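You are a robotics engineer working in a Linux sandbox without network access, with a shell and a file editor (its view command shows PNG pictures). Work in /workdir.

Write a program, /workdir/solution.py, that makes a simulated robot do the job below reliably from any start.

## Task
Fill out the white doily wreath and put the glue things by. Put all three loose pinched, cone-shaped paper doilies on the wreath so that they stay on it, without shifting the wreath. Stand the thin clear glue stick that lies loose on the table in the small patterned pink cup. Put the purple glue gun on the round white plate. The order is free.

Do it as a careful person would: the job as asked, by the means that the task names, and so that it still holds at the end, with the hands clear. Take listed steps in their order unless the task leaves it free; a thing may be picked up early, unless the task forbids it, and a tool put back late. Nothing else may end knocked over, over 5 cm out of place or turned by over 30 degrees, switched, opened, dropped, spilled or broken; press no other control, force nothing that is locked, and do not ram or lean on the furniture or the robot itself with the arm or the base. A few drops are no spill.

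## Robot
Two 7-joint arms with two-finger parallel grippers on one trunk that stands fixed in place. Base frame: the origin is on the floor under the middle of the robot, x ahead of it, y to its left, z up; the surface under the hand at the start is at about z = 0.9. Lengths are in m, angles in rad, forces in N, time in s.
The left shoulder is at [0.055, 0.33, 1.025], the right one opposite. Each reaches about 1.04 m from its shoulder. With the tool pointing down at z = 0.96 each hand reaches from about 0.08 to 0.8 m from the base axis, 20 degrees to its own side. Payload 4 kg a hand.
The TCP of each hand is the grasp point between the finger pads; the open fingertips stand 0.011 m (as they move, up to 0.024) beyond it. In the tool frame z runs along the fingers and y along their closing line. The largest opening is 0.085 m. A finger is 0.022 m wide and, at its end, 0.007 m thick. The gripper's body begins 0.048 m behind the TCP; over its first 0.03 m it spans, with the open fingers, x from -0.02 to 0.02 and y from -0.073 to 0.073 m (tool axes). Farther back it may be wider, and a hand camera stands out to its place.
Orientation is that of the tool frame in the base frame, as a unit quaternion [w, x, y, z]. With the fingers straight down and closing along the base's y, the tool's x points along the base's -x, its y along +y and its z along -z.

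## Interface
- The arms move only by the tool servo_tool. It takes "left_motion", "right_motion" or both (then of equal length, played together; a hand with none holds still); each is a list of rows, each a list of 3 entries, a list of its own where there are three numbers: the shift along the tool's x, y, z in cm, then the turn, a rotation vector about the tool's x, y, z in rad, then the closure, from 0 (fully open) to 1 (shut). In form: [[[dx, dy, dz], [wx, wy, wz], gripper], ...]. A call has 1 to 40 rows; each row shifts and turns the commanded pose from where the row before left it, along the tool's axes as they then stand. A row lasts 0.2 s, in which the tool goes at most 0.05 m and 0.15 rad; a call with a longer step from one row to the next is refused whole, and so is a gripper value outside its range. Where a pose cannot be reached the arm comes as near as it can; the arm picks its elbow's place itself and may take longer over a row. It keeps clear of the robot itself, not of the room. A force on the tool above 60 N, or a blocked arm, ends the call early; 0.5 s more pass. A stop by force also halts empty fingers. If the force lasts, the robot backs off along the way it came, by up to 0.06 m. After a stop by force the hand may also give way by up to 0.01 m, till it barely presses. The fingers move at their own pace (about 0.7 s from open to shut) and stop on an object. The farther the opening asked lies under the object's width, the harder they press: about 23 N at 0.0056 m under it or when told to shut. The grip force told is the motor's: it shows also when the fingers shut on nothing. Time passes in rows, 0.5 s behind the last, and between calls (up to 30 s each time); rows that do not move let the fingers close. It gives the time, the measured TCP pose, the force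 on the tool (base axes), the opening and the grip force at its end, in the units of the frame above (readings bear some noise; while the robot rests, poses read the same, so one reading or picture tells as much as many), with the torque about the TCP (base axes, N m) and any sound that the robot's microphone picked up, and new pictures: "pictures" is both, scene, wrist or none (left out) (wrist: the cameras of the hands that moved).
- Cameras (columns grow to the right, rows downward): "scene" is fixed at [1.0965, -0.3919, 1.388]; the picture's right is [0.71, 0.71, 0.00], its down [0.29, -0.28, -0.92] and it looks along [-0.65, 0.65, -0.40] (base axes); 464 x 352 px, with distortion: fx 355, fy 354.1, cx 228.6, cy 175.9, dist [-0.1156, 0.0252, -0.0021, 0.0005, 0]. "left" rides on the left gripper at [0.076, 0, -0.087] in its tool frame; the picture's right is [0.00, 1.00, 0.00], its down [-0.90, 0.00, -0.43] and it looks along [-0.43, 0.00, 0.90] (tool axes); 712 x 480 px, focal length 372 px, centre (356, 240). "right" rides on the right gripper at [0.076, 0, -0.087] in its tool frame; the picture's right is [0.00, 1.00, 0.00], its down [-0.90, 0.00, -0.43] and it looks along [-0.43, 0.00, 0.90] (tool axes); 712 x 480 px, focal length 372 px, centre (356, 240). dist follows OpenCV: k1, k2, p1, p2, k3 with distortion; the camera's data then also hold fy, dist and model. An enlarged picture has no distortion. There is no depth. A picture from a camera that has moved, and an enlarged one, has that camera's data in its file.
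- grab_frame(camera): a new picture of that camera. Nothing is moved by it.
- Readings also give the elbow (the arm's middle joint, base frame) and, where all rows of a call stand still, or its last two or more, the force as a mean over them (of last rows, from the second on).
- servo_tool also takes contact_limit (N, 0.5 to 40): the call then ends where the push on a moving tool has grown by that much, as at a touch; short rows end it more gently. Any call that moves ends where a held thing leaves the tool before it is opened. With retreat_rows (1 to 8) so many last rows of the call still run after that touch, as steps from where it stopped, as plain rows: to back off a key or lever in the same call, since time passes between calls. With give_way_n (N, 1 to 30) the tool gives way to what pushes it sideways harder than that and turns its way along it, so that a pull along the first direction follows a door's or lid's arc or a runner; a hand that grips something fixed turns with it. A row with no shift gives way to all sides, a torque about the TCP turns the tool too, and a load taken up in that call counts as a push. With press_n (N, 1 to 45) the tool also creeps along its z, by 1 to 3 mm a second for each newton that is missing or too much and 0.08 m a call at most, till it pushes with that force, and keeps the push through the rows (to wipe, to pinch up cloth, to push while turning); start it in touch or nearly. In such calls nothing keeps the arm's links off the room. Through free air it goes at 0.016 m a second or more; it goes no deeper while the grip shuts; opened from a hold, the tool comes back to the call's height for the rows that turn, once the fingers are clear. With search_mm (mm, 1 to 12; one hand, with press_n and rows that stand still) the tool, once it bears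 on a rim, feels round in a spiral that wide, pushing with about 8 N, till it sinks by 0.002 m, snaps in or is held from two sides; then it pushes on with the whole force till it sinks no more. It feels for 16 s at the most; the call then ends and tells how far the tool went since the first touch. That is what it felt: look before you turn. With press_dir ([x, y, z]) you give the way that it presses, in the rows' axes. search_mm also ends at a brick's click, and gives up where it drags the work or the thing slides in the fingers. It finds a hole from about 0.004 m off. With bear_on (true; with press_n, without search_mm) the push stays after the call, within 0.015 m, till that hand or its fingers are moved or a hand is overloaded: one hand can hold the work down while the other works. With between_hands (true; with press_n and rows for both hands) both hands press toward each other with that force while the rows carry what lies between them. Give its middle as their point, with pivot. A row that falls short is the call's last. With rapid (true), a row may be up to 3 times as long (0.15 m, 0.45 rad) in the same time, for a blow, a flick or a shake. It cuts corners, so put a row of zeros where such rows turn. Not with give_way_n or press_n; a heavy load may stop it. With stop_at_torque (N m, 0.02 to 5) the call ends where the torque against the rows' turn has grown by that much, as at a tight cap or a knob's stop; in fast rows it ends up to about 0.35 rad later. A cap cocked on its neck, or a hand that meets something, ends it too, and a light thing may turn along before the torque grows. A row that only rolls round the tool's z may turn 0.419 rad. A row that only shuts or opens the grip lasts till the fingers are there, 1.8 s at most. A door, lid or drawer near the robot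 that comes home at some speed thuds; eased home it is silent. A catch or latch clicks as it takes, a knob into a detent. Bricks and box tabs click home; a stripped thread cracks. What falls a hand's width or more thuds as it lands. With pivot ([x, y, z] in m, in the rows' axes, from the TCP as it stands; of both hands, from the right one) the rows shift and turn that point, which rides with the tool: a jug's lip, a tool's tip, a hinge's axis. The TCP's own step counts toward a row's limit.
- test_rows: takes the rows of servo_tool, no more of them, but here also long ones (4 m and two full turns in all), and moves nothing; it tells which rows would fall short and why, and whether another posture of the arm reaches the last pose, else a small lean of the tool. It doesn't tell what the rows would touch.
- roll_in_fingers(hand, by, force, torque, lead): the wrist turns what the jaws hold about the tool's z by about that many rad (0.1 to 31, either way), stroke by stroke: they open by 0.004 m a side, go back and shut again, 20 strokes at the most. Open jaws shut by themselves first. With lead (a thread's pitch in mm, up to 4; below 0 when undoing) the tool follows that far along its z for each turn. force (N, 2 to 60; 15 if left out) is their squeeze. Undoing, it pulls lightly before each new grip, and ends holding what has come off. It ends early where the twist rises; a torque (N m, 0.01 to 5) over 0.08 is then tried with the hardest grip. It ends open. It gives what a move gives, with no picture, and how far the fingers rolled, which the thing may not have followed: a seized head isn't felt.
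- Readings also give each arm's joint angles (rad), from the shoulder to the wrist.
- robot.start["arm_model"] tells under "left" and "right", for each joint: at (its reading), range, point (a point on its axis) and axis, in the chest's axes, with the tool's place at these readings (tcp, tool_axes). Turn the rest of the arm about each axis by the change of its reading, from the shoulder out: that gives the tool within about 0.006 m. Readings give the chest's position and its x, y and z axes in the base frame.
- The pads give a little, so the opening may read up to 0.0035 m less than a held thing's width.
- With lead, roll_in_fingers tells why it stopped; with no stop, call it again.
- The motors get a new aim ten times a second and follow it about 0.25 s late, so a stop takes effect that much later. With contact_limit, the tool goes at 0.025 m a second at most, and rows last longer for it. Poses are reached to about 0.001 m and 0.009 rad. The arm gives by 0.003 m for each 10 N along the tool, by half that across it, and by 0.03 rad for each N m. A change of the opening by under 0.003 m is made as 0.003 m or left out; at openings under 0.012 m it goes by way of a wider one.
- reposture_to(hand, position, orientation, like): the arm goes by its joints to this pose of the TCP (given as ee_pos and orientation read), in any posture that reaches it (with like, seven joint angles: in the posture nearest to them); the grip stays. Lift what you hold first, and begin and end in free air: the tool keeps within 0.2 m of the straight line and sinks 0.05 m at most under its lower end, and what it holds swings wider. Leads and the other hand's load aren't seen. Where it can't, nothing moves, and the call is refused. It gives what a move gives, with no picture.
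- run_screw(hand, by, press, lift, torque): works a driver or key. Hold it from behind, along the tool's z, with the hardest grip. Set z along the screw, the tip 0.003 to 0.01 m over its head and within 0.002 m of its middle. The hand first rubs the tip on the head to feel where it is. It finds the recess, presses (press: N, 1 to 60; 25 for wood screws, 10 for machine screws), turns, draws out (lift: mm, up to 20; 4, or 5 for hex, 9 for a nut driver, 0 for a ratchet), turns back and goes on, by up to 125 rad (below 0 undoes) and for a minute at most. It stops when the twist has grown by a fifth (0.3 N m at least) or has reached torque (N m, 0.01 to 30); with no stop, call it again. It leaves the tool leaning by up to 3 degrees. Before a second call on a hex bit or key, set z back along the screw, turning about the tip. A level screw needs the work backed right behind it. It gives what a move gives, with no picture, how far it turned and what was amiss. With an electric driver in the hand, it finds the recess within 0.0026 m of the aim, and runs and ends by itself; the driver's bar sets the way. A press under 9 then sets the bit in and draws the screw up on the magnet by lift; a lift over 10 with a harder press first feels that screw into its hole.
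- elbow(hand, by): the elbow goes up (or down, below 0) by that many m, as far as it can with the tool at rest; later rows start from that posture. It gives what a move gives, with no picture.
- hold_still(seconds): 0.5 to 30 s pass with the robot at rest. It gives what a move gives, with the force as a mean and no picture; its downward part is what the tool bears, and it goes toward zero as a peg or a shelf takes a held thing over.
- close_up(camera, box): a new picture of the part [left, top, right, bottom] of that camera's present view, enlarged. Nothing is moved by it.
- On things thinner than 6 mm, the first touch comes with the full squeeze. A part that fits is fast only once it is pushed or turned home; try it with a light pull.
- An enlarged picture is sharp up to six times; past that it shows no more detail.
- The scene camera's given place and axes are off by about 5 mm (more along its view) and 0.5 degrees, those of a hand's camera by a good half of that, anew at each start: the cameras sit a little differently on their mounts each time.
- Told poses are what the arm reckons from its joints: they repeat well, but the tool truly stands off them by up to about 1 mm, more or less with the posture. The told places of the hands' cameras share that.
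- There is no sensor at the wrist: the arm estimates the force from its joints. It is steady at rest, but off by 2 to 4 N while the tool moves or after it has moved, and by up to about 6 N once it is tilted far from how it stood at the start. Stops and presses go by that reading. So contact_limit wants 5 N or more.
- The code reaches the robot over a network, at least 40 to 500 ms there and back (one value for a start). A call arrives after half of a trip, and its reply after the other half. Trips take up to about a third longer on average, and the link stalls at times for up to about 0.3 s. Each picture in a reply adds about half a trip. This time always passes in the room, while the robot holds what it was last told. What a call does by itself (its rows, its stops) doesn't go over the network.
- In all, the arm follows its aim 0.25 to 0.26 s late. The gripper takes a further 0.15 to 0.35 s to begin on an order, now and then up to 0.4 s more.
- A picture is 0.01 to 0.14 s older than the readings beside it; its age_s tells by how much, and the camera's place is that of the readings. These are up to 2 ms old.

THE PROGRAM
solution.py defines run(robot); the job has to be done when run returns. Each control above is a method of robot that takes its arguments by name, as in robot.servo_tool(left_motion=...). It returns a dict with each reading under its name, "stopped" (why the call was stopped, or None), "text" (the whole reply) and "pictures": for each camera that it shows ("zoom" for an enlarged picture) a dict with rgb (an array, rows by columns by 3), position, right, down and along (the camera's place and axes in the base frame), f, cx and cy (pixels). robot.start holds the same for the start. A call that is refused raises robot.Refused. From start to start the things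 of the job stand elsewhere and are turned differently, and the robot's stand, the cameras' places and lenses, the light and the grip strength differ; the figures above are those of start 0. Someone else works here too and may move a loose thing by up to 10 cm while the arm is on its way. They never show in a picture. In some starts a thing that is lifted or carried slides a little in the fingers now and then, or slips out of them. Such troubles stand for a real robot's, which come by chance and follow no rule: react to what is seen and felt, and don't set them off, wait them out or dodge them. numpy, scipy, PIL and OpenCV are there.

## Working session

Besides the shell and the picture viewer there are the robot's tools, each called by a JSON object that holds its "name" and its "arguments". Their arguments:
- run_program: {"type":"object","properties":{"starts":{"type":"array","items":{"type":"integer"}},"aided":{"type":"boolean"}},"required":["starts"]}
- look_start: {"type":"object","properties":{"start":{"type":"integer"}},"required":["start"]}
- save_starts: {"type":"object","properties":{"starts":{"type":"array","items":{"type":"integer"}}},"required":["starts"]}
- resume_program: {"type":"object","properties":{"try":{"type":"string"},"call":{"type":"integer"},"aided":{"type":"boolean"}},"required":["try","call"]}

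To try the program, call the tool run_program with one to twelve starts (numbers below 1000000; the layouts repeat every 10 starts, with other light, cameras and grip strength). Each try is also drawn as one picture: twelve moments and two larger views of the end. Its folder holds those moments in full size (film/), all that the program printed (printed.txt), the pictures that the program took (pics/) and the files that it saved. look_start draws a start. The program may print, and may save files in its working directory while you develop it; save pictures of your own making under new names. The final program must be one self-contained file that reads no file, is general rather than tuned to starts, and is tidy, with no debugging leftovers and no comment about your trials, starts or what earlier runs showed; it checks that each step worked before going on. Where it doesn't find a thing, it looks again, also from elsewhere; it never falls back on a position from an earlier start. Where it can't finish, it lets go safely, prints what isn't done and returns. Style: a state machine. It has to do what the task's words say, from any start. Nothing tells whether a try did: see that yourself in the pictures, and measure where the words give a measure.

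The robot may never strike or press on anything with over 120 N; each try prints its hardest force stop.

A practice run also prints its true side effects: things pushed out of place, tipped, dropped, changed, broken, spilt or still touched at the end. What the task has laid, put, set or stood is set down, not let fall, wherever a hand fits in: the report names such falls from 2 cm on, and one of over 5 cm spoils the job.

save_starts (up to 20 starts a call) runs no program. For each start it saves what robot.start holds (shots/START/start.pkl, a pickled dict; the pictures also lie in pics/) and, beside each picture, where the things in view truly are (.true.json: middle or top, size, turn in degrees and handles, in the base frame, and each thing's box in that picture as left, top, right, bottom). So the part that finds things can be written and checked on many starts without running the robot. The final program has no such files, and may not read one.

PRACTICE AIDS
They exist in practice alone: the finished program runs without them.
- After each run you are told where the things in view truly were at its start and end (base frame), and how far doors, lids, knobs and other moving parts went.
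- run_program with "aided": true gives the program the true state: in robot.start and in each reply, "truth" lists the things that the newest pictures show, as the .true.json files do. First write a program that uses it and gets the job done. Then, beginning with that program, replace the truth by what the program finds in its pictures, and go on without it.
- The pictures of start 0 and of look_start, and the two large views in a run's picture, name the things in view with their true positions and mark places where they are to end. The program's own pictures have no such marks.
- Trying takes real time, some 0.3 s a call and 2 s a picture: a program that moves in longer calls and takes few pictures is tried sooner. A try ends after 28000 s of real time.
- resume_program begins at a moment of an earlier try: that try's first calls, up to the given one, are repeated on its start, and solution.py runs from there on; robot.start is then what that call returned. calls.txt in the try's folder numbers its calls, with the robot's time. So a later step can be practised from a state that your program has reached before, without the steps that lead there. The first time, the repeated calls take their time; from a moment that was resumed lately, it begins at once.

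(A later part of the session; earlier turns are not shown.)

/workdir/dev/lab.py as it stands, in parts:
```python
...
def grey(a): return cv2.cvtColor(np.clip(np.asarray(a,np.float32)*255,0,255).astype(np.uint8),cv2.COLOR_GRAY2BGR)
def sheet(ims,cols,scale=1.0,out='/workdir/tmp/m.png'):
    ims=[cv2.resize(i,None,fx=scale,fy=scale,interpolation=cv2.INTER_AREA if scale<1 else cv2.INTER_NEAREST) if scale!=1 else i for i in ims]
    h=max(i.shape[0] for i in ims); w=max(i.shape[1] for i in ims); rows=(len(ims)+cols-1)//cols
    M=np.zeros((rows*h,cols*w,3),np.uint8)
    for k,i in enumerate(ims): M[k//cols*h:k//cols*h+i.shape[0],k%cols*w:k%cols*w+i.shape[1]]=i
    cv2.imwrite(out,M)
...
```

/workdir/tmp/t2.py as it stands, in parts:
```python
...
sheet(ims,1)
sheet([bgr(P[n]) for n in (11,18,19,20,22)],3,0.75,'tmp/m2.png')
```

{"name": "run_program", "arguments": {"starts": [56,57,58,59,60,61,62,63,64,65]}}

```text
start 56: the program ran to its end; ended at 366 s after 136 calls; force stops 0; side effects: none; picture: runs/020_start56/film.png
truly, at the start (base frame, m): pinched doily middle [0.633, 0.048, 0.919], its own corners [[0.605, 0.024, 0.962], [0.608, 0.092, 0.921], [0.619, 0.102, 0.906], [0.598, 0.022, 0.954]], 33% lying open; doily wreath middle [0.643, 0.341, 0.958], turned 0.0 degrees; pinched doily middle [0.6, -0.055, 0.922], its own corners [[0.566, -0.006, 0.932], [0.584, -0.1, 0.942], [0.584, -0.108, 0.929], [0.57, -0.009, 0.942]], 24% lying open; pinched doily middle [0.758, 0.048, 0.917], its own corners [[0.787, 0.021, 0.951], [0.717, 0.015, 0.906], [0.706, 0.026, 0.913], [0.799, 0.02, 0.942]], 32% lying open; glue stick middle [0.244, 0.126, 0.903], turned 100.0 degrees; candle cup top [0.245, -0.056, 0.904], turned 140.0 degrees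; hot glue gun middle [0.278, 0.328, 0.92], turned -40.0 degrees; side plate middle [0.43, 0.06, 0.91], turned 0.0 degrees; glue stick in the gun middle [0.275, 0.33, 0.969], slid to 0.0 (shut 0.0, open 0.036); small cup middle [0.245, -0.056, 0.935], turned 140.0 degrees; bare foam ring middle [0.35, -0.24, 0.913], turned 0.0 degrees
truly, at the end (base frame, m): pinched doily middle [0.652, 0.473, 1.002], its own corners [[0.641, 0.421, 1.022], [0.616, 0.499, 1.028], [0.621, 0.519, 1.019], [0.632, 0.424, 1.016]], 39% lying open; doily wreath middle [0.643, 0.341, 0.958], turned 0.0 degrees; pinched doily middle [0.534, 0.423, 1.011], its own corners [[0.504, 0.466, 1.04], [0.523, 0.374, 1.022], [0.519, 0.369, 1.007], [0.511, 0.461, 1.048]], 27% lying open; pinched doily middle [0.537, 0.227, 0.999], its own corners [[0.552, 0.186, 1.029], [0.483, 0.225, 1.0], [0.482, 0.242, 1.006], [0.554, 0.178, 1.018]], 35% lying open; glue stick middle [0.245, -0.057, 0.955], turned -101.0 degrees; candle cup top [0.245, -0.056, 0.904], turned 140.0 degrees; hot glue gun middle [0.428, 0.062, 0.927], turned -40.0 degrees; side plate middle [0.43, 0.06, 0.91], turned 0.0 degrees; spare ribbon middle [0.405, -0.43, 0.9], its own corners [[0.584, -0.454, 0.9], [0.585, -0.416, 0.9], [0.226, -0.406, 0.9], [0.225, -0.444, 0.9]], 100% lying open; glue stick in the gun middle [0.426, 0.064, 0.975], slid to 0.0 (shut 0.0, open 0.036); glue drip tile middle [0.385, -0.53, 0.903], turned 0.0 degrees; coral ribbon spool middle [0.255, -0.535, 0.913], turned 30.0 degrees; bare foam ring middle [0.35, -0.24, 0.913], turned 0.0 degrees; glue gun trigger middle [0.423, 0.066, 0.931], slid to -0.0 (shut 0.0, open 0.008); wooden craft stick middle [0.54, -0.5, 0.901], turned -2.0 degrees; wooden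 craft stick middle [0.54, -0.527, 0.901], turned 0.0 degrees
truly, parts that move: glue stick in the gun slides from 0 (shut) to 36 (open) mm: 0 at the start, 0 to 0 on the way, 0 at the end; glue gun trigger slides from 0 (shut) to 8 (open) mm: -0 at the start, -0 to -0 on the way, -0 at the end
All done.

start 57: the program ran to its end; ended at 416 s after 151 calls; force stops 0; side effects: none; picture: runs/020_start57/film.png
truly, at the start (base frame, m): pinched doily middle [0.633, 0.148, 0.919], its own corners [[0.605, 0.124, 0.962], [0.608, 0.192, 0.921], [0.619, 0.202, 0.906], [0.598, 0.122, 0.954]], 33% lying open; doily wreath middle [0.643, 0.441, 0.958], turned 0.0 degrees; pinched doily middle [0.6, 0.045, 0.922], its own corners [[0.566, 0.094, 0.932], [0.584, 0.0, 0.942], [0.584, -0.008, 0.929], [0.57, 0.091, 0.942]], 24% lying open; pinched doily middle [0.758, 0.148, 0.917], its own corners [[0.787, 0.121, 0.951], [0.717, 0.115, 0.906], [0.706, 0.126, 0.913], [0.799, 0.12, 0.942]], 32% lying open; glue stick middle [0.244, 0.226, 0.903], turned 100.0 degrees; candle cup top [0.213, 0.056, 0.904], turned -110.0 degrees; hot glue gun middle [0.278, 0.428, 0.92], turned -40.0 degrees; side plate middle [0.43, 0.16, 0.91], turned 0.0 degrees; glue stick in the gun middle [0.275, 0.43, 0.969], slid to 0.0 (shut 0.0, open 0.036); small cup middle [0.213, 0.056, 0.935], turned -110.0 degrees; bare foam ring middle [0.35, -0.14, 0.913], turned 0.0 degrees
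truly, at the end (base frame, m): pinched doily middle [0.531, 0.344, 1.0], its own corners [[0.485, 0.314, 0.998], [0.518, 0.375, 1.037], [0.532, 0.378, 1.043], [0.482, 0.323, 0.993]], 33% lying open; doily wreath middle [0.643, 0.441, 0.958], turned 0.0 degrees; pinched doily middle [0.655, 0.589, 1.007], its own corners [[0.644, 0.638, 1.04], [0.632, 0.545, 1.023], [0.625, 0.542, 1.009], [0.65, 0.631, 1.047]], 28% lying open; pinched doily middle [0.537, 0.527, 1.008], its own corners [[0.57, 0.549, 1.042], [0.557, 0.477, 1.001], [0.543, 0.47, 1.006], [0.575, 0.558, 1.033]], 32% lying open; glue stick middle [0.214, 0.051, 0.955], turned -163.0 degrees; candle cup top [0.213, 0.056, 0.904], turned -110.0 degrees; hot glue gun middle [0.432, 0.159, 0.926], turned -40.0 degrees; side plate middle [0.43, 0.16, 0.91], turned 0.0 degrees; glue stick in the gun middle [0.43, 0.162, 0.975], slid to 0.0 (shut 0.0, open 0.036); glue drip tile middle [0.385, -0.43, 0.903], turned 0.0 degrees; coral ribbon spool middle [0.255, -0.435, 0.913], turned 30.0 degrees; jar of pearl beads middle [0.46, -0.55, 0.935], turned 0.0 degrees; spare ribbon middle [0.405, -0.33, 0.9], its own corners [[0.584, -0.354, 0.9], [0.585, -0.316, 0.9], [0.226, -0.306, 0.9], [0.225, -0.344, 0.9]], 100% lying open; turquoise ribbon spool middle [0.255, -0.55, 0.921], turned 30.0 degrees; wooden craft stick middle [0.54, -0.427, 0.901], turned 0.0 degrees; wooden craft stick middle [0.54, -0.4, 0.901], turned -2.0 degrees
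truly, parts that move: glue stick in the gun slides from 0 (shut) to 36 (open) mm: 0 at the start, 0 to 0 on the way, 0 at the end; glue gun trigger slides from 0 (shut) to 8 (open) mm: -0 at the start, -0 to -0 on the way, -0 at the end
pick_doily: a thing is no longer where it was seen
All done.

start 58: the program ran to its end; ended at 396 s after 136 calls; force stops 0; side effects: none; picture: runs/020_start58/film.png
truly, at the start (base frame, m): pinched doily middle [0.633, 0.048, 0.919], its own corners [[0.605, 0.024, 0.962], [0.608, 0.092, 0.921], [0.619, 0.102, 0.906], [0.598, 0.022, 0.954]], 33% lying open; doily wreath middle [0.643, 0.341, 0.958], turned 0.0 degrees; pinched doily middle [0.6, -0.055, 0.922], its own corners [[0.566, -0.006, 0.932], [0.584, -0.1, 0.942], [0.584, -0.108, 0.929], [0.57, -0.009, 0.942]], 24% lying open; pinched doily middle [0.758, 0.048, 0.917], its own corners [[0.787, 0.021, 0.951], [0.717, 0.015, 0.906], [0.706, 0.026, 0.913], [0.799, 0.02, 0.942]], 32% lying open; glue stick middle [0.244, 0.126, 0.903], turned 100.0 degrees; candle cup top [0.258, 0.009, 0.904], turned 60.0 degrees; hot glue gun middle [0.278, 0.328, 0.92], turned -40.0 degrees; side plate middle [0.43, 0.06, 0.91], turned 0.0 degrees; glue stick in the gun middle [0.275, 0.33, 0.969], slid to 0.0 (shut 0.0, open 0.036); small cup middle [0.258, 0.009, 0.935], turned 60.0 degrees; bare foam ring middle [0.35, -0.24, 0.913], turned 0.0 degrees
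truly, at the end (base frame, m): pinched doily middle [0.648, 0.488, 1.007], its own corners [[0.622, 0.472, 1.055], [0.66, 0.535, 1.022], [0.672, 0.54, 1.005], [0.613, 0.479, 1.049]], 35% lying open; doily wreath middle [0.643, 0.341, 0.958], turned 0.0 degrees; pinched doily middle [0.554, 0.438, 1.012], its own corners [[0.532, 0.48, 1.049], [0.539, 0.389, 1.02], [0.533, 0.387, 1.005], [0.539, 0.473, 1.055]], 29% lying open; pinched doily middle [0.559, 0.243, 1.007], its own corners [[0.536, 0.203, 1.03], [0.518, 0.275, 0.995], [0.524, 0.288, 1.004], [0.538, 0.195, 1.02]], 28% lying open; glue stick middle [0.261, 0.004, 0.955], turned 9.0 degrees; candle cup top [0.258, 0.009, 0.904], turned 60.0 degrees; hot glue gun middle [0.429, 0.06, 0.926], turned -40.0 degrees; side plate middle [0.43, 0.06, 0.91], turned 0.0 degrees; spare ribbon middle [0.405, -0.43, 0.9], its own corners [[0.584, -0.454, 0.9], [0.585, -0.416, 0.9], [0.226, -0.406, 0.9], [0.225, -0.444, 0.9]], 100% lying open; glue stick in the gun middle [0.426, 0.062, 0.975], slid to 0.0 (shut 0.0, open 0.036); glue drip tile middle [0.385, -0.53, 0.903], turned 0.0 degrees; coral ribbon spool middle [0.255, -0.535, 0.913], turned 30.0 degrees; bare foam ring middle [0.35, -0.24, 0.913], turned 0.0 degrees; glue gun trigger middle [0.424, 0.064, 0.931], slid to -0.0 (shut 0.0, open 0.008); wooden craft stick middle [0.54, -0.5, 0.901], turned -2.0 degrees; wooden craft stick middle [0.54, -0.527, 0.901], turned 0.0 degrees
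truly, parts that move: glue stick in the gun slides from 0 (shut) to 36 (open) mm: 0 at the start, 0 to 0 on the way, 0 at the end; glue gun trigger slides from 0 (shut) to 8 (open) mm: -0 at the start, -0 to -0 on the way, -0 at the end
All done.

start 59: the program ran to its end; ended at 347 s after 143 calls; force stops 0; side effects: none; picture: runs/020_start59/film.png
truly, at the start (base frame, m): pinched doily middle [0.683, 0.148, 0.919], its own corners [[0.655, 0.124, 0.962], [0.658, 0.192, 0.921], [0.669, 0.202, 0.906], [0.648, 0.122, 0.954]], 33% lying open; doily wreath middle [0.693, 0.441, 0.958], turned 0.0 degrees; pinched doily middle [0.65, 0.045, 0.922], its own corners [[0.616, 0.094, 0.932], [0.634, 0.0, 0.942], [0.634, -0.008, 0.929], [0.62, 0.091, 0.942]], 24% lying open; pinched doily middle [0.808, 0.148, 0.917], its own corners [[0.837, 0.121, 0.951], [0.767, 0.115, 0.906], [0.756, 0.126, 0.913], [0.849, 0.12, 0.942]], 32% lying open; glue stick middle [0.294, 0.226, 0.903], turned 100.0 degrees; candle cup top [0.286, 0.136, 0.904], turned 2.0 degrees; hot glue gun middle [0.328, 0.428, 0.92], turned -40.0 degrees; side plate middle [0.48, 0.16, 0.91], turned 0.0 degrees; glue stick in the gun middle [0.325, 0.43, 0.969], slid to 0.0 (shut 0.0, open 0.036); bare foam ring middle [0.4, -0.14, 0.913], turned 0.0 degrees; small cup middle [0.286, 0.136, 0.935], turned 2.0 degrees; spare ribbon middle [0.455, -0.33, 0.9], its own corners [[0.634, -0.354, 0.9], [0.635, -0.316, 0.9], [0.276, -0.306, 0.9], [0.275, -0.344, 0.9]], 100% lying open
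truly, at the end (base frame, m): pinched doily middle [0.571, 0.528, 1.005], its own corners [[0.53, 0.491, 1.018], [0.565, 0.558, 1.045], [0.581, 0.573, 1.04], [0.524, 0.5, 1.013]], 39% lying open; doily wreath middle [0.693, 0.441, 0.958], turned 0.0 degrees; pinched doily middle [0.676, 0.579, 1.014], its own corners [[0.625, 0.596, 1.039], [0.694, 0.532, 1.028], [0.695, 0.527, 1.015], [0.632, 0.597, 1.047]], 27% lying open; pinched doily middle [0.576, 0.334, 0.997], its own corners [[0.599, 0.299, 1.028], [0.522, 0.324, 0.999], [0.522, 0.334, 1.008], [0.609, 0.293, 1.016]], 34% lying open; glue stick middle [0.287, 0.133, 0.955], turned -121.0 degrees; candle cup top [0.286, 0.136, 0.904], turned 2.0 degrees; hot glue gun middle [0.485, 0.169, 0.927], turned -52.0 degrees; side plate middle [0.481, 0.159, 0.91], turned 0.0 degrees; glue stick in the gun middle [0.484, 0.172, 0.975], slid to 0.0 (shut 0.0, open 0.036); coral ribbon spool middle [0.305, -0.435, 0.913], turned 30.0 degrees; glue drip tile middle [0.435, -0.43, 0.903], turned 0.0 degrees; turquoise ribbon spool middle [0.305, -0.55, 0.921], turned 30.0 degrees; spare ribbon middle [0.455, -0.33, 0.9], its own corners [[0.634, -0.354, 0.9], [0.635, -0.316, 0.9], [0.276, -0.306, 0.9], [0.275, -0.344, 0.9]], 100% lying open; jar of pearl beads middle [0.51, -0.55, 0.935], turned 0.0 degrees; wooden craft stick middle [0.59, -0.427, 0.901], turned 0.0 degrees; wooden craft stick middle [0.59, -0.4, 0.901], turned -2.0 degrees
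truly, parts that move: glue stick in the gun slides from 0 (shut) to 36 (open) mm: 0 at the start, 0 to 0 on the way, 0 at the end; glue gun trigger slides from 0 (shut) to 8 (open) mm: -0 at the start, -0 to -0 on the way, -0 at the end
All done.

start 60: the program ran to its end; ended at 370 s after 150 calls; force stops 0; side effects: none; picture: runs/020_start60/film.png
truly, at the start (base frame, m): pinched doily middle [0.583, 0.048, 0.919], its own corners [[0.555, 0.024, 0.962], [0.558, 0.092, 0.921], [0.569, 0.102, 0.906], [0.548, 0.022, 0.954]], 33% lying open; doily wreath middle [0.593, 0.341, 0.958], turned 0.0 degrees; pinched doily middle [0.55, -0.055, 0.922], its own corners [[0.516, -0.006, 0.932], [0.534, -0.1, 0.942], [0.534, -0.108, 0.929], [0.52, -0.009, 0.942]], 24% lying open; pinched doily middle [0.708, 0.048, 0.917], its own corners [[0.737, 0.021, 0.951], [0.667, 0.015, 0.906], [0.656, 0.026, 0.913], [0.749, 0.02, 0.942]], 32% lying open; glue stick middle [0.194, 0.126, 0.903], turned 100.0 degrees; candle cup top [0.162, 0.011, 0.904], turned 5.0 degrees; hot glue gun middle [0.228, 0.328, 0.92], turned -40.0 degrees; side plate middle [0.38, 0.06, 0.91], turned 0.0 degrees; small cup middle [0.162, 0.011, 0.935], turned 5.0 degrees; bare foam ring middle [0.3, -0.24, 0.913], turned 0.0 degrees
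truly, at the end (base frame, m): pinched doily middle [0.581, 0.47, 1.004], its own corners [[0.571, 0.417, 1.022], [0.542, 0.493, 1.026], [0.547, 0.513, 1.02], [0.563, 0.418, 1.014]], 39% lying open; doily wreath middle [0.593, 0.341, 0.958], turned 0.0 degrees; pinched doily middle [0.45, 0.382, 0.993], its own corners [[0.466, 0.393, 1.051], [0.405, 0.357, 0.985], [0.399, 0.368, 0.976], [0.467, 0.381, 1.05]], 28% lying open; pinched doily middle [0.508, 0.214, 0.995], its own corners [[0.549, 0.192, 1.017], [0.47, 0.175, 0.994], [0.465, 0.18, 1.003], [0.561, 0.196, 1.005]], 31% lying open; glue stick middle [0.16, 0.004, 0.955], turned 112.0 degrees; candle cup top [0.162, 0.011, 0.904], turned 5.0 degrees; hot glue gun middle [0.381, 0.057, 0.926], turned -40.0 degrees; side plate middle [0.38, 0.06, 0.91], turned 0.0 degrees; spare ribbon middle [0.355, -0.43, 0.9], its own corners [[0.534, -0.454, 0.9], [0.535, -0.416, 0.9], [0.176, -0.406, 0.9], [0.175, -0.444, 0.9]], 100% lying open; glue drip tile middle [0.335, -0.53, 0.903], turned 0.0 degrees; glue stick in the gun middle [0.378, 0.059, 0.975], slid to 0.0 (shut 0.0, open 0.036); wooden craft stick middle [0.49, -0.5, 0.901], turned -2.0 degrees; wooden craft stick middle [0.49, -0.527, 0.901], turned 0.0 degrees; bare foam ring middle [0.3, -0.24, 0.913], turned 0.0 degrees; coral ribbon spool middle [0.205, -0.535, 0.913], turned 30.0 degrees; wooden craft stick middle [0.49, -0.554, 0.901], turned 2.0 degrees
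truly, parts that move: glue stick in the gun slides from 0 (shut) to 36 (open) mm: 0 at the start, 0 to 0 on the way, 0 at the end; glue gun trigger slides from 0 (shut) to 8 (open) mm: -0 at the start, -0 to -0 on the way, -0 at the end
turn_stick: a thing is no longer where it was seen
All done.

start 61: the program ran to its end; ended at 379 s after 138 calls; force stops 0; side effects: none; picture: runs/020_start61/film.png
truly, at the start (base frame, m): pinched doily middle [0.583, 0.048, 0.919], its own corners [[0.555, 0.024, 0.962], [0.558, 0.092, 0.921], [0.569, 0.102, 0.906], [0.548, 0.022, 0.954]], 33% lying open; doily wreath middle [0.593, 0.341, 0.958], turned 0.0 degrees; pinched doily middle [0.55, -0.055, 0.922], its own corners [[0.516, -0.006, 0.932], [0.534, -0.1, 0.942], [0.534, -0.108, 0.929], [0.52, -0.009, 0.942]], 24% lying open; pinched doily middle [0.708, 0.048, 0.917], its own corners [[0.737, 0.021, 0.951], [0.667, 0.015, 0.906], [0.656, 0.026, 0.913], [0.749, 0.02, 0.942]], 32% lying open; glue stick middle [0.194, 0.126, 0.903], turned 100.0 degrees; candle cup top [0.166, -0.062, 0.904], turned -153.0 degrees; hot glue gun middle [0.228, 0.328, 0.92], turned -40.0 degrees; side plate middle [0.384, 0.01, 0.91], turned -178.0 degrees; bare foam ring middle [0.3, -0.24, 0.913], turned 0.0 degrees; small cup middle [0.166, -0.062, 0.935], turned -153.0 degrees
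truly, at the end (base frame, m): pinched doily middle [0.622, 0.48, 1.004], its own corners [[0.615, 0.431, 1.031], [0.58, 0.504, 1.02], [0.583, 0.523, 1.008], [0.607, 0.431, 1.023]], 36% lying open; doily wreath middle [0.593, 0.341, 0.958], turned 0.0 degrees; pinched doily middle [0.505, 0.439, 1.012], its own corners [[0.483, 0.482, 1.048], [0.49, 0.391, 1.02], [0.485, 0.388, 1.005], [0.49, 0.475, 1.055]], 28% lying open; pinched doily middle [0.472, 0.218, 0.998], its own corners [[0.498, 0.186, 1.03], [0.421, 0.201, 1.0], [0.415, 0.216, 1.006], [0.504, 0.178, 1.019]], 36% lying open; glue stick middle [0.167, -0.066, 0.955], turned -20.0 degrees; candle cup top [0.166, -0.062, 0.904], turned -153.0 degrees; hot glue gun middle [0.384, 0.01, 0.926], turned -39.0 degrees; side plate middle [0.384, 0.01, 0.91], turned -178.0 degrees; spare ribbon middle [0.355, -0.43, 0.9], its own corners [[0.534, -0.454, 0.9], [0.535, -0.416, 0.9], [0.176, -0.406, 0.9], [0.175, -0.444, 0.9]], 100% lying open; glue drip tile middle [0.335, -0.53, 0.903], turned 0.0 degrees; wooden craft stick middle [0.49, -0.5, 0.901], turned -2.0 degrees; wooden craft stick middle [0.49, -0.527, 0.901], turned 0.0 degrees; bare foam ring middle [0.3, -0.24, 0.913], turned 0.0 degrees; coral ribbon spool middle [0.205, -0.535, 0.913], turned 30.0 degrees; glue stick in the gun middle [0.382, 0.013, 0.975], slid to 0.0 (shut 0.0, open 0.036); wooden craft stick middle [0.49, -0.554, 0.901], turned 2.0 degrees
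truly, parts that move: glue stick in the gun slides from 0 (shut) to 36 (open) mm: 0 at the start, 0 to 0 on the way, 0 at the end; glue gun trigger slides from 0 (shut) to 8 (open) mm: -0 at the start, -0 to -0 on the way, -0 at the end
All done.

start 62: the program ran to its end; ended at 395 s after 148 calls; force stops 0; side effects: none; picture: runs/020_start62/film.png
truly, at the start (base frame, m): pinched doily middle [0.683, 0.098, 0.919], its own corners [[0.655, 0.074, 0.962], [0.658, 0.142, 0.921], [0.669, 0.152, 0.906], [0.648, 0.072, 0.954]], 33% lying open; doily wreath middle [0.693, 0.391, 0.958], turned 0.0 degrees; pinched doily middle [0.65, -0.005, 0.922], its own corners [[0.616, 0.044, 0.932], [0.634, -0.05, 0.942], [0.634, -0.058, 0.929], [0.62, 0.041, 0.942]], 24% lying open; pinched doily middle [0.808, 0.098, 0.917], its own corners [[0.837, 0.071, 0.951], [0.767, 0.065, 0.906], [0.756, 0.076, 0.913], [0.849, 0.07, 0.942]], 32% lying open; glue stick middle [0.294, 0.176, 0.903], turned 100.0 degrees; candle cup top [0.263, -0.004, 0.904], turned -66.0 degrees; hot glue gun middle [0.328, 0.378, 0.92], turned -40.0 degrees; side plate middle [0.48, 0.11, 0.91], turned 0.0 degrees; glue stick in the gun middle [0.325, 0.38, 0.969], slid to 0.0 (shut 0.0, open 0.036); glue gun trigger middle [0.323, 0.382, 0.925], slid to -0.0 (shut 0.0, open 0.008); bare foam ring middle [0.4, -0.19, 0.913], turned 0.0 degrees; small cup middle [0.263, -0.004, 0.935], turned -66.0 degrees; spare ribbon middle [0.455, -0.38, 0.9], its own corners [[0.634, -0.404, 0.9], [0.635, -0.366, 0.9], [0.276, -0.356, 0.9], [0.275, -0.394, 0.9]], 100% lying open
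truly, at the end (base frame, m): pinched doily middle [0.585, 0.487, 1.009], its own corners [[0.557, 0.444, 1.035], [0.565, 0.525, 1.035], [0.577, 0.542, 1.026], [0.549, 0.449, 1.027]], 38% lying open; doily wreath middle [0.693, 0.391, 0.958], turned 0.0 degrees; pinched doily middle [0.703, 0.533, 1.006], its own corners [[0.702, 0.585, 1.037], [0.674, 0.494, 1.025], [0.666, 0.491, 1.012], [0.708, 0.578, 1.044]], 28% lying open; pinched doily middle [0.578, 0.281, 0.998], its own corners [[0.589, 0.235, 1.022], [0.526, 0.29, 1.009], [0.529, 0.307, 1.016], [0.586, 0.228, 1.009]], 36% lying open; glue stick middle [0.265, -0.006, 0.955], turned 105.0 degrees; candle cup top [0.263, -0.004, 0.904], turned -66.0 degrees; hot glue gun middle [0.483, 0.109, 0.926], turned -41.0 degrees; side plate middle [0.48, 0.11, 0.91], turned 0.0 degrees; glue stick in the gun middle [0.481, 0.111, 0.975], slid to 0.0 (shut 0.0, open 0.036); coral ribbon spool middle [0.305, -0.485, 0.913], turned 30.0 degrees; glue drip tile middle [0.435, -0.48, 0.903], turned 0.0 degrees; spare ribbon middle [0.455, -0.38, 0.9], its own corners [[0.634, -0.404, 0.9], [0.635, -0.366, 0.9], [0.276, -0.356, 0.9], [0.275, -0.394, 0.9]], 100% lying open; turquoise ribbon spool middle [0.305, -0.6, 0.921], turned 30.0 degrees; jar of pearl beads middle [0.51, -0.6, 0.935], turned 0.0 degrees; bare foam ring middle [0.4, -0.19, 0.913], turned 0.0 degrees; wooden craft stick middle [0.59, -0.45, 0.901], turned -2.0 degrees
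truly, parts that move: glue stick in the gun slides from 0 (shut) to 36 (open) mm: 0 at the start, 0 to 0 on the way, 0 at the end; glue gun trigger slides from 0 (shut) to 8 (open) mm: -0 at the start, -0 to -0 on the way, -0 at the end
turn_stick: a thing is no longer where it was seen
All done.

start 63: the program ran to its end; ended at 372 s after 146 calls; force stops 0; side effects: none; picture: runs/020_start63/film.png
truly, at the start (base frame, m): pinched doily middle [0.633, 0.098, 0.919], its own corners [[0.605, 0.074, 0.962], [0.608, 0.142, 0.921], [0.619, 0.152, 0.906], [0.598, 0.072, 0.954]], 33% lying open; doily wreath middle [0.643, 0.391, 0.958], turned 0.0 degrees; pinched doily middle [0.6, -0.005, 0.922], its own corners [[0.566, 0.044, 0.932], [0.584, -0.05, 0.942], [0.584, -0.058, 0.929], [0.57, 0.041, 0.942]], 24% lying open; pinched doily middle [0.758, 0.098, 0.917], its own corners [[0.787, 0.071, 0.951], [0.717, 0.065, 0.906], [0.706, 0.076, 0.913], [0.799, 0.07, 0.942]], 32% lying open; glue stick middle [0.244, 0.176, 0.903], turned 100.0 degrees; candle cup top [0.248, 0.084, 0.904], turned -173.0 degrees; hot glue gun middle [0.278, 0.378, 0.92], turned -40.0 degrees; side plate middle [0.43, 0.11, 0.91], turned 0.0 degrees; glue stick in the gun middle [0.275, 0.38, 0.969], slid to 0.0 (shut 0.0, open 0.036); small cup middle [0.248, 0.084, 0.935], turned -173.0 degrees; bare foam ring middle [0.35, -0.19, 0.913], turned 0.0 degrees
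truly, at the end (base frame, m): pinched doily middle [0.527, 0.461, 1.013], its own corners [[0.494, 0.455, 1.058], [0.534, 0.511, 1.017], [0.547, 0.513, 1.001], [0.487, 0.459, 1.051]], 32% lying open; doily wreath middle [0.643, 0.391, 0.958], turned 0.0 degrees; pinched doily middle [0.643, 0.529, 1.012], its own corners [[0.611, 0.574, 1.036], [0.636, 0.483, 1.033], [0.632, 0.476, 1.02], [0.619, 0.571, 1.044]], 28% lying open; pinched doily middle [0.533, 0.278, 0.998], its own corners [[0.552, 0.243, 1.03], [0.481, 0.268, 1.0], [0.477, 0.285, 1.006], [0.557, 0.234, 1.019]], 34% lying open; glue stick middle [0.246, 0.08, 0.955], turned -102.0 degrees; candle cup top [0.248, 0.084, 0.904], turned -173.0 degrees; hot glue gun middle [0.427, 0.11, 0.926], turned -40.0 degrees; side plate middle [0.43, 0.11, 0.91], turned 0.0 degrees; glue stick in the gun middle [0.425, 0.112, 0.975], slid to 0.0 (shut 0.0, open 0.036); glue drip tile middle [0.385, -0.48, 0.903], turned 0.0 degrees; spare ribbon middle [0.405, -0.38, 0.9], its own corners [[0.584, -0.404, 0.9], [0.585, -0.366, 0.9], [0.226, -0.356, 0.9], [0.225, -0.394, 0.9]], 100% lying open; coral ribbon spool middle [0.255, -0.485, 0.913], turned 30.0 degrees; glue gun trigger middle [0.422, 0.114, 0.931], slid to -0.0 (shut 0.0, open 0.008); jar of pearl beads middle [0.46, -0.6, 0.935], turned 0.0 degrees; turquoise ribbon spool middle [0.255, -0.6, 0.921], turned 30.0 degrees; wooden craft stick middle [0.54, -0.45, 0.901], turned -2.0 degrees
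truly, parts that move: glue stick in the gun slides from 0 (shut) to 36 (open) mm: 0 at the start, 0 to 0 on the way, 0 at the end; glue gun trigger slides from 0 (shut) to 8 (open) mm: -0 at the start, -0 to -0 on the way, -0 at the end
All done.

start 64: the program ran to its end; ended at 392 s after 143 calls; force stops 0; side effects: none; picture: runs/020_start64/film.png
truly, at the start (base frame, m): pinched doily middle [0.583, 0.098, 0.919], its own corners [[0.555, 0.074, 0.962], [0.558, 0.142, 0.921], [0.569, 0.152, 0.906], [0.548, 0.072, 0.954]], 33% lying open; doily wreath middle [0.593, 0.391, 0.958], turned 0.0 degrees; pinched doily middle [0.55, -0.005, 0.922], its own corners [[0.516, 0.044, 0.932], [0.534, -0.05, 0.942], [0.534, -0.058, 0.929], [0.52, 0.041, 0.942]], 24% lying open; pinched doily middle [0.708, 0.098, 0.917], its own corners [[0.737, 0.071, 0.951], [0.667, 0.065, 0.906], [0.656, 0.076, 0.913], [0.749, 0.07, 0.942]], 32% lying open; glue stick middle [0.194, 0.176, 0.903], turned 100.0 degrees; candle cup top [0.21, 0.056, 0.904], turned 131.0 degrees; hot glue gun middle [0.228, 0.378, 0.92], turned -40.0 degrees; side plate middle [0.38, 0.11, 0.91], turned 0.0 degrees; glue stick in the gun middle [0.225, 0.38, 0.969], slid to 0.0 (shut 0.0, open 0.036); bare foam ring middle [0.3, -0.19, 0.913], turned 0.0 degrees; small cup middle [0.21, 0.056, 0.935], turned 131.0 degrees
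truly, at the end (base frame, m): pinched doily middle [0.602, 0.527, 1.003], its own corners [[0.603, 0.47, 1.006], [0.565, 0.536, 1.035], [0.565, 0.559, 1.033], [0.592, 0.473, 1.001]], 37% lying open; doily wreath middle [0.593, 0.391, 0.958], turned 0.0 degrees; pinched doily middle [0.485, 0.474, 1.01], its own corners [[0.456, 0.52, 1.038], [0.471, 0.426, 1.023], [0.467, 0.421, 1.009], [0.463, 0.514, 1.046]], 27% lying open; pinched doily middle [0.504, 0.288, 1.007], its own corners [[0.496, 0.243, 1.032], [0.454, 0.305, 0.996], [0.456, 0.32, 1.005], [0.5, 0.235, 1.022]], 30% lying open; glue stick middle [0.211, 0.053, 0.955], turned -2.0 degrees; candle cup top [0.21, 0.056, 0.904], turned 131.0 degrees; hot glue gun middle [0.385, 0.108, 0.926], turned -40.0 degrees; side plate middle [0.38, 0.11, 0.91], turned 0.0 degrees; spare ribbon middle [0.355, -0.38, 0.9], its own corners [[0.534, -0.404, 0.9], [0.535, -0.366, 0.9], [0.176, -0.356, 0.9], [0.175, -0.394, 0.9]], 100% lying open; glue drip tile middle [0.335, -0.48, 0.903], turned 0.0 degrees; glue stick in the gun middle [0.382, 0.111, 0.975], slid to 0.0 (shut 0.0, open 0.036); jar of pearl beads middle [0.41, -0.6, 0.935], turned 0.0 degrees; wooden craft stick middle [0.49, -0.45, 0.901], turned -2.0 degrees; wooden craft stick middle [0.49, -0.477, 0.901], turned 0.0 degrees; coral ribbon spool middle [0.205, -0.485, 0.913], turned 30.0 degrees; wooden craft stick middle [0.49, -0.504, 0.901], turned 2.0 degrees
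truly, parts that move: glue stick in the gun slides from 0 (shut) to 36 (open) mm: 0 at the start, 0 to 0 on the way, 0 at the end; glue gun trigger slides from 0 (shut) to 8 (open) mm: -0 at the start, -0 to -0 on the way, -0 at the end
All done.

start 65: the program ran to its end; ended at 392 s after 163 calls; force stops 0; side effects: none; picture: runs/020_start65/film.png
truly, at the start (base frame, m): pinched doily middle [0.683, 0.148, 0.919], its own corners [[0.655, 0.124, 0.962], [0.658, 0.192, 0.921], [0.669, 0.202, 0.906], [0.648, 0.122, 0.954]], 33% lying open; doily wreath middle [0.693, 0.441, 0.958], turned 0.0 degrees; pinched doily middle [0.65, 0.045, 0.922], its own corners [[0.616, 0.094, 0.932], [0.634, 0.0, 0.942], [0.634, -0.008, 0.929], [0.62, 0.091, 0.942]], 24% lying open; pinched doily middle [0.808, 0.148, 0.917], its own corners [[0.837, 0.121, 0.951], [0.767, 0.115, 0.906], [0.756, 0.126, 0.913], [0.849, 0.12, 0.942]], 32% lying open; glue stick middle [0.294, 0.226, 0.903], turned 100.0 degrees; candle cup top [0.312, 0.089, 0.904], turned -159.0 degrees; hot glue gun middle [0.328, 0.428, 0.92], turned -40.0 degrees; side plate middle [0.48, 0.16, 0.91], turned 0.0 degrees; glue stick in the gun middle [0.325, 0.43, 0.969], slid to 0.0 (shut 0.0, open 0.036); glue gun trigger middle [0.323, 0.432, 0.925], slid to -0.0 (shut 0.0, open 0.008); small cup middle [0.312, 0.089, 0.935], turned -159.0 degrees; bare foam ring middle [0.4, -0.14, 0.913], turned 0.0 degrees
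truly, at the end (base frame, m): pinched doily middle [0.572, 0.53, 1.006], its own corners [[0.537, 0.492, 1.03], [0.565, 0.568, 1.038], [0.58, 0.582, 1.029], [0.529, 0.5, 1.025]], 40% lying open; doily wreath middle [0.693, 0.441, 0.958], turned 0.0 degrees; pinched doily middle [0.678, 0.577, 1.013], its own corners [[0.64, 0.617, 1.039], [0.676, 0.529, 1.031], [0.674, 0.522, 1.017], [0.648, 0.614, 1.048]], 26% lying open; pinched doily middle [0.607, 0.344, 1.007], its own corners [[0.585, 0.303, 1.029], [0.565, 0.375, 0.995], [0.571, 0.388, 1.004], [0.587, 0.294, 1.019]], 29% lying open; glue stick middle [0.314, 0.1, 0.954], turned 88.0 degrees; candle cup top [0.312, 0.089, 0.904], turned -159.0 degrees; hot glue gun middle [0.479, 0.16, 0.926], turned -41.0 degrees; side plate middle [0.48, 0.16, 0.91], turned 0.0 degrees; glue stick in the gun middle [0.476, 0.162, 0.975], slid to 0.0 (shut 0.0, open 0.036); coral ribbon spool middle [0.305, -0.435, 0.913], turned 30.0 degrees; glue drip tile middle [0.435, -0.43, 0.903], turned 0.0 degrees; turquoise ribbon spool middle [0.305, -0.55, 0.921], turned 30.0 degrees; spare ribbon middle [0.455, -0.33, 0.9], its own corners [[0.634, -0.354, 0.9], [0.635, -0.316, 0.9], [0.276, -0.306, 0.9], [0.275, -0.344, 0.9]], 100% lying open; jar of pearl beads middle [0.51, -0.55, 0.935], turned 0.0 degrees; wooden craft stick middle [0.59, -0.427, 0.901], turned 0.0 degrees; wooden craft stick middle [0.59, -0.4, 0.901], turned -2.0 degrees
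truly, parts that move: glue stick in the gun slides from 0 (shut) to 36 (open) mm: 0 at the start, 0 to 0 on the way, 0 at the end; glue gun trigger slides from 0 (shut) to 8 (open) mm: -0 at the start, -0 to -0 on the way, -0 at the end
turn_stick: a thing is no longer where it was seen
All done.
```

```bash
cd /workdir; rm -f tmp/m.png; python3 - <<'EOF'
import cv2,glob,numpy as np
ims=[]
for s in range(56,66):
    f=sorted(glob.glob(f'runs/020_start{s}/film/*.png'))[-1]; im=cv2.imread(f); h,w=im.shape[:2]
    c=im[int(h*0.3):int(h*0.85),int(w*0.12):int(w*0.92)]
    c=cv2.resize(c,(520,272),interpolation=cv2.INTER_CUBIC); cv2.putText(c,str(s),(5,20),0,0.7,(0,0,255),2); ims.append(c)
while len(ims)%3: ims.append(np.zeros_like(ims[0]))
cv2.imwrite('tmp/m.png',np.vstack([np.hstack(ims[i:i+3]) for i in range(0,len(ims),3)]))
ims=[]
for s in range(56,66):
    f=sorted(glob.glob(f'runs/020_start{s}/pics/*_left.png'))[-2]; im=cv2.imread(f)[:400]
    c=cv2.resize(im,(520,292),interpolation=cv2.INTER_AREA); cv2.putText(c,str(s),(5,20),0,0.7,(0,0,255),2); ims.append(c)
while len(ims)%3: ims.append(np.zeros_like(ims[0]))
cv2.imwrite('tmp/m2.png',np.vstack([np.hstack(ims[i:i+3]) for i in range(0,len(ims),3)]))
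EOF
```

```text
(no output)
```

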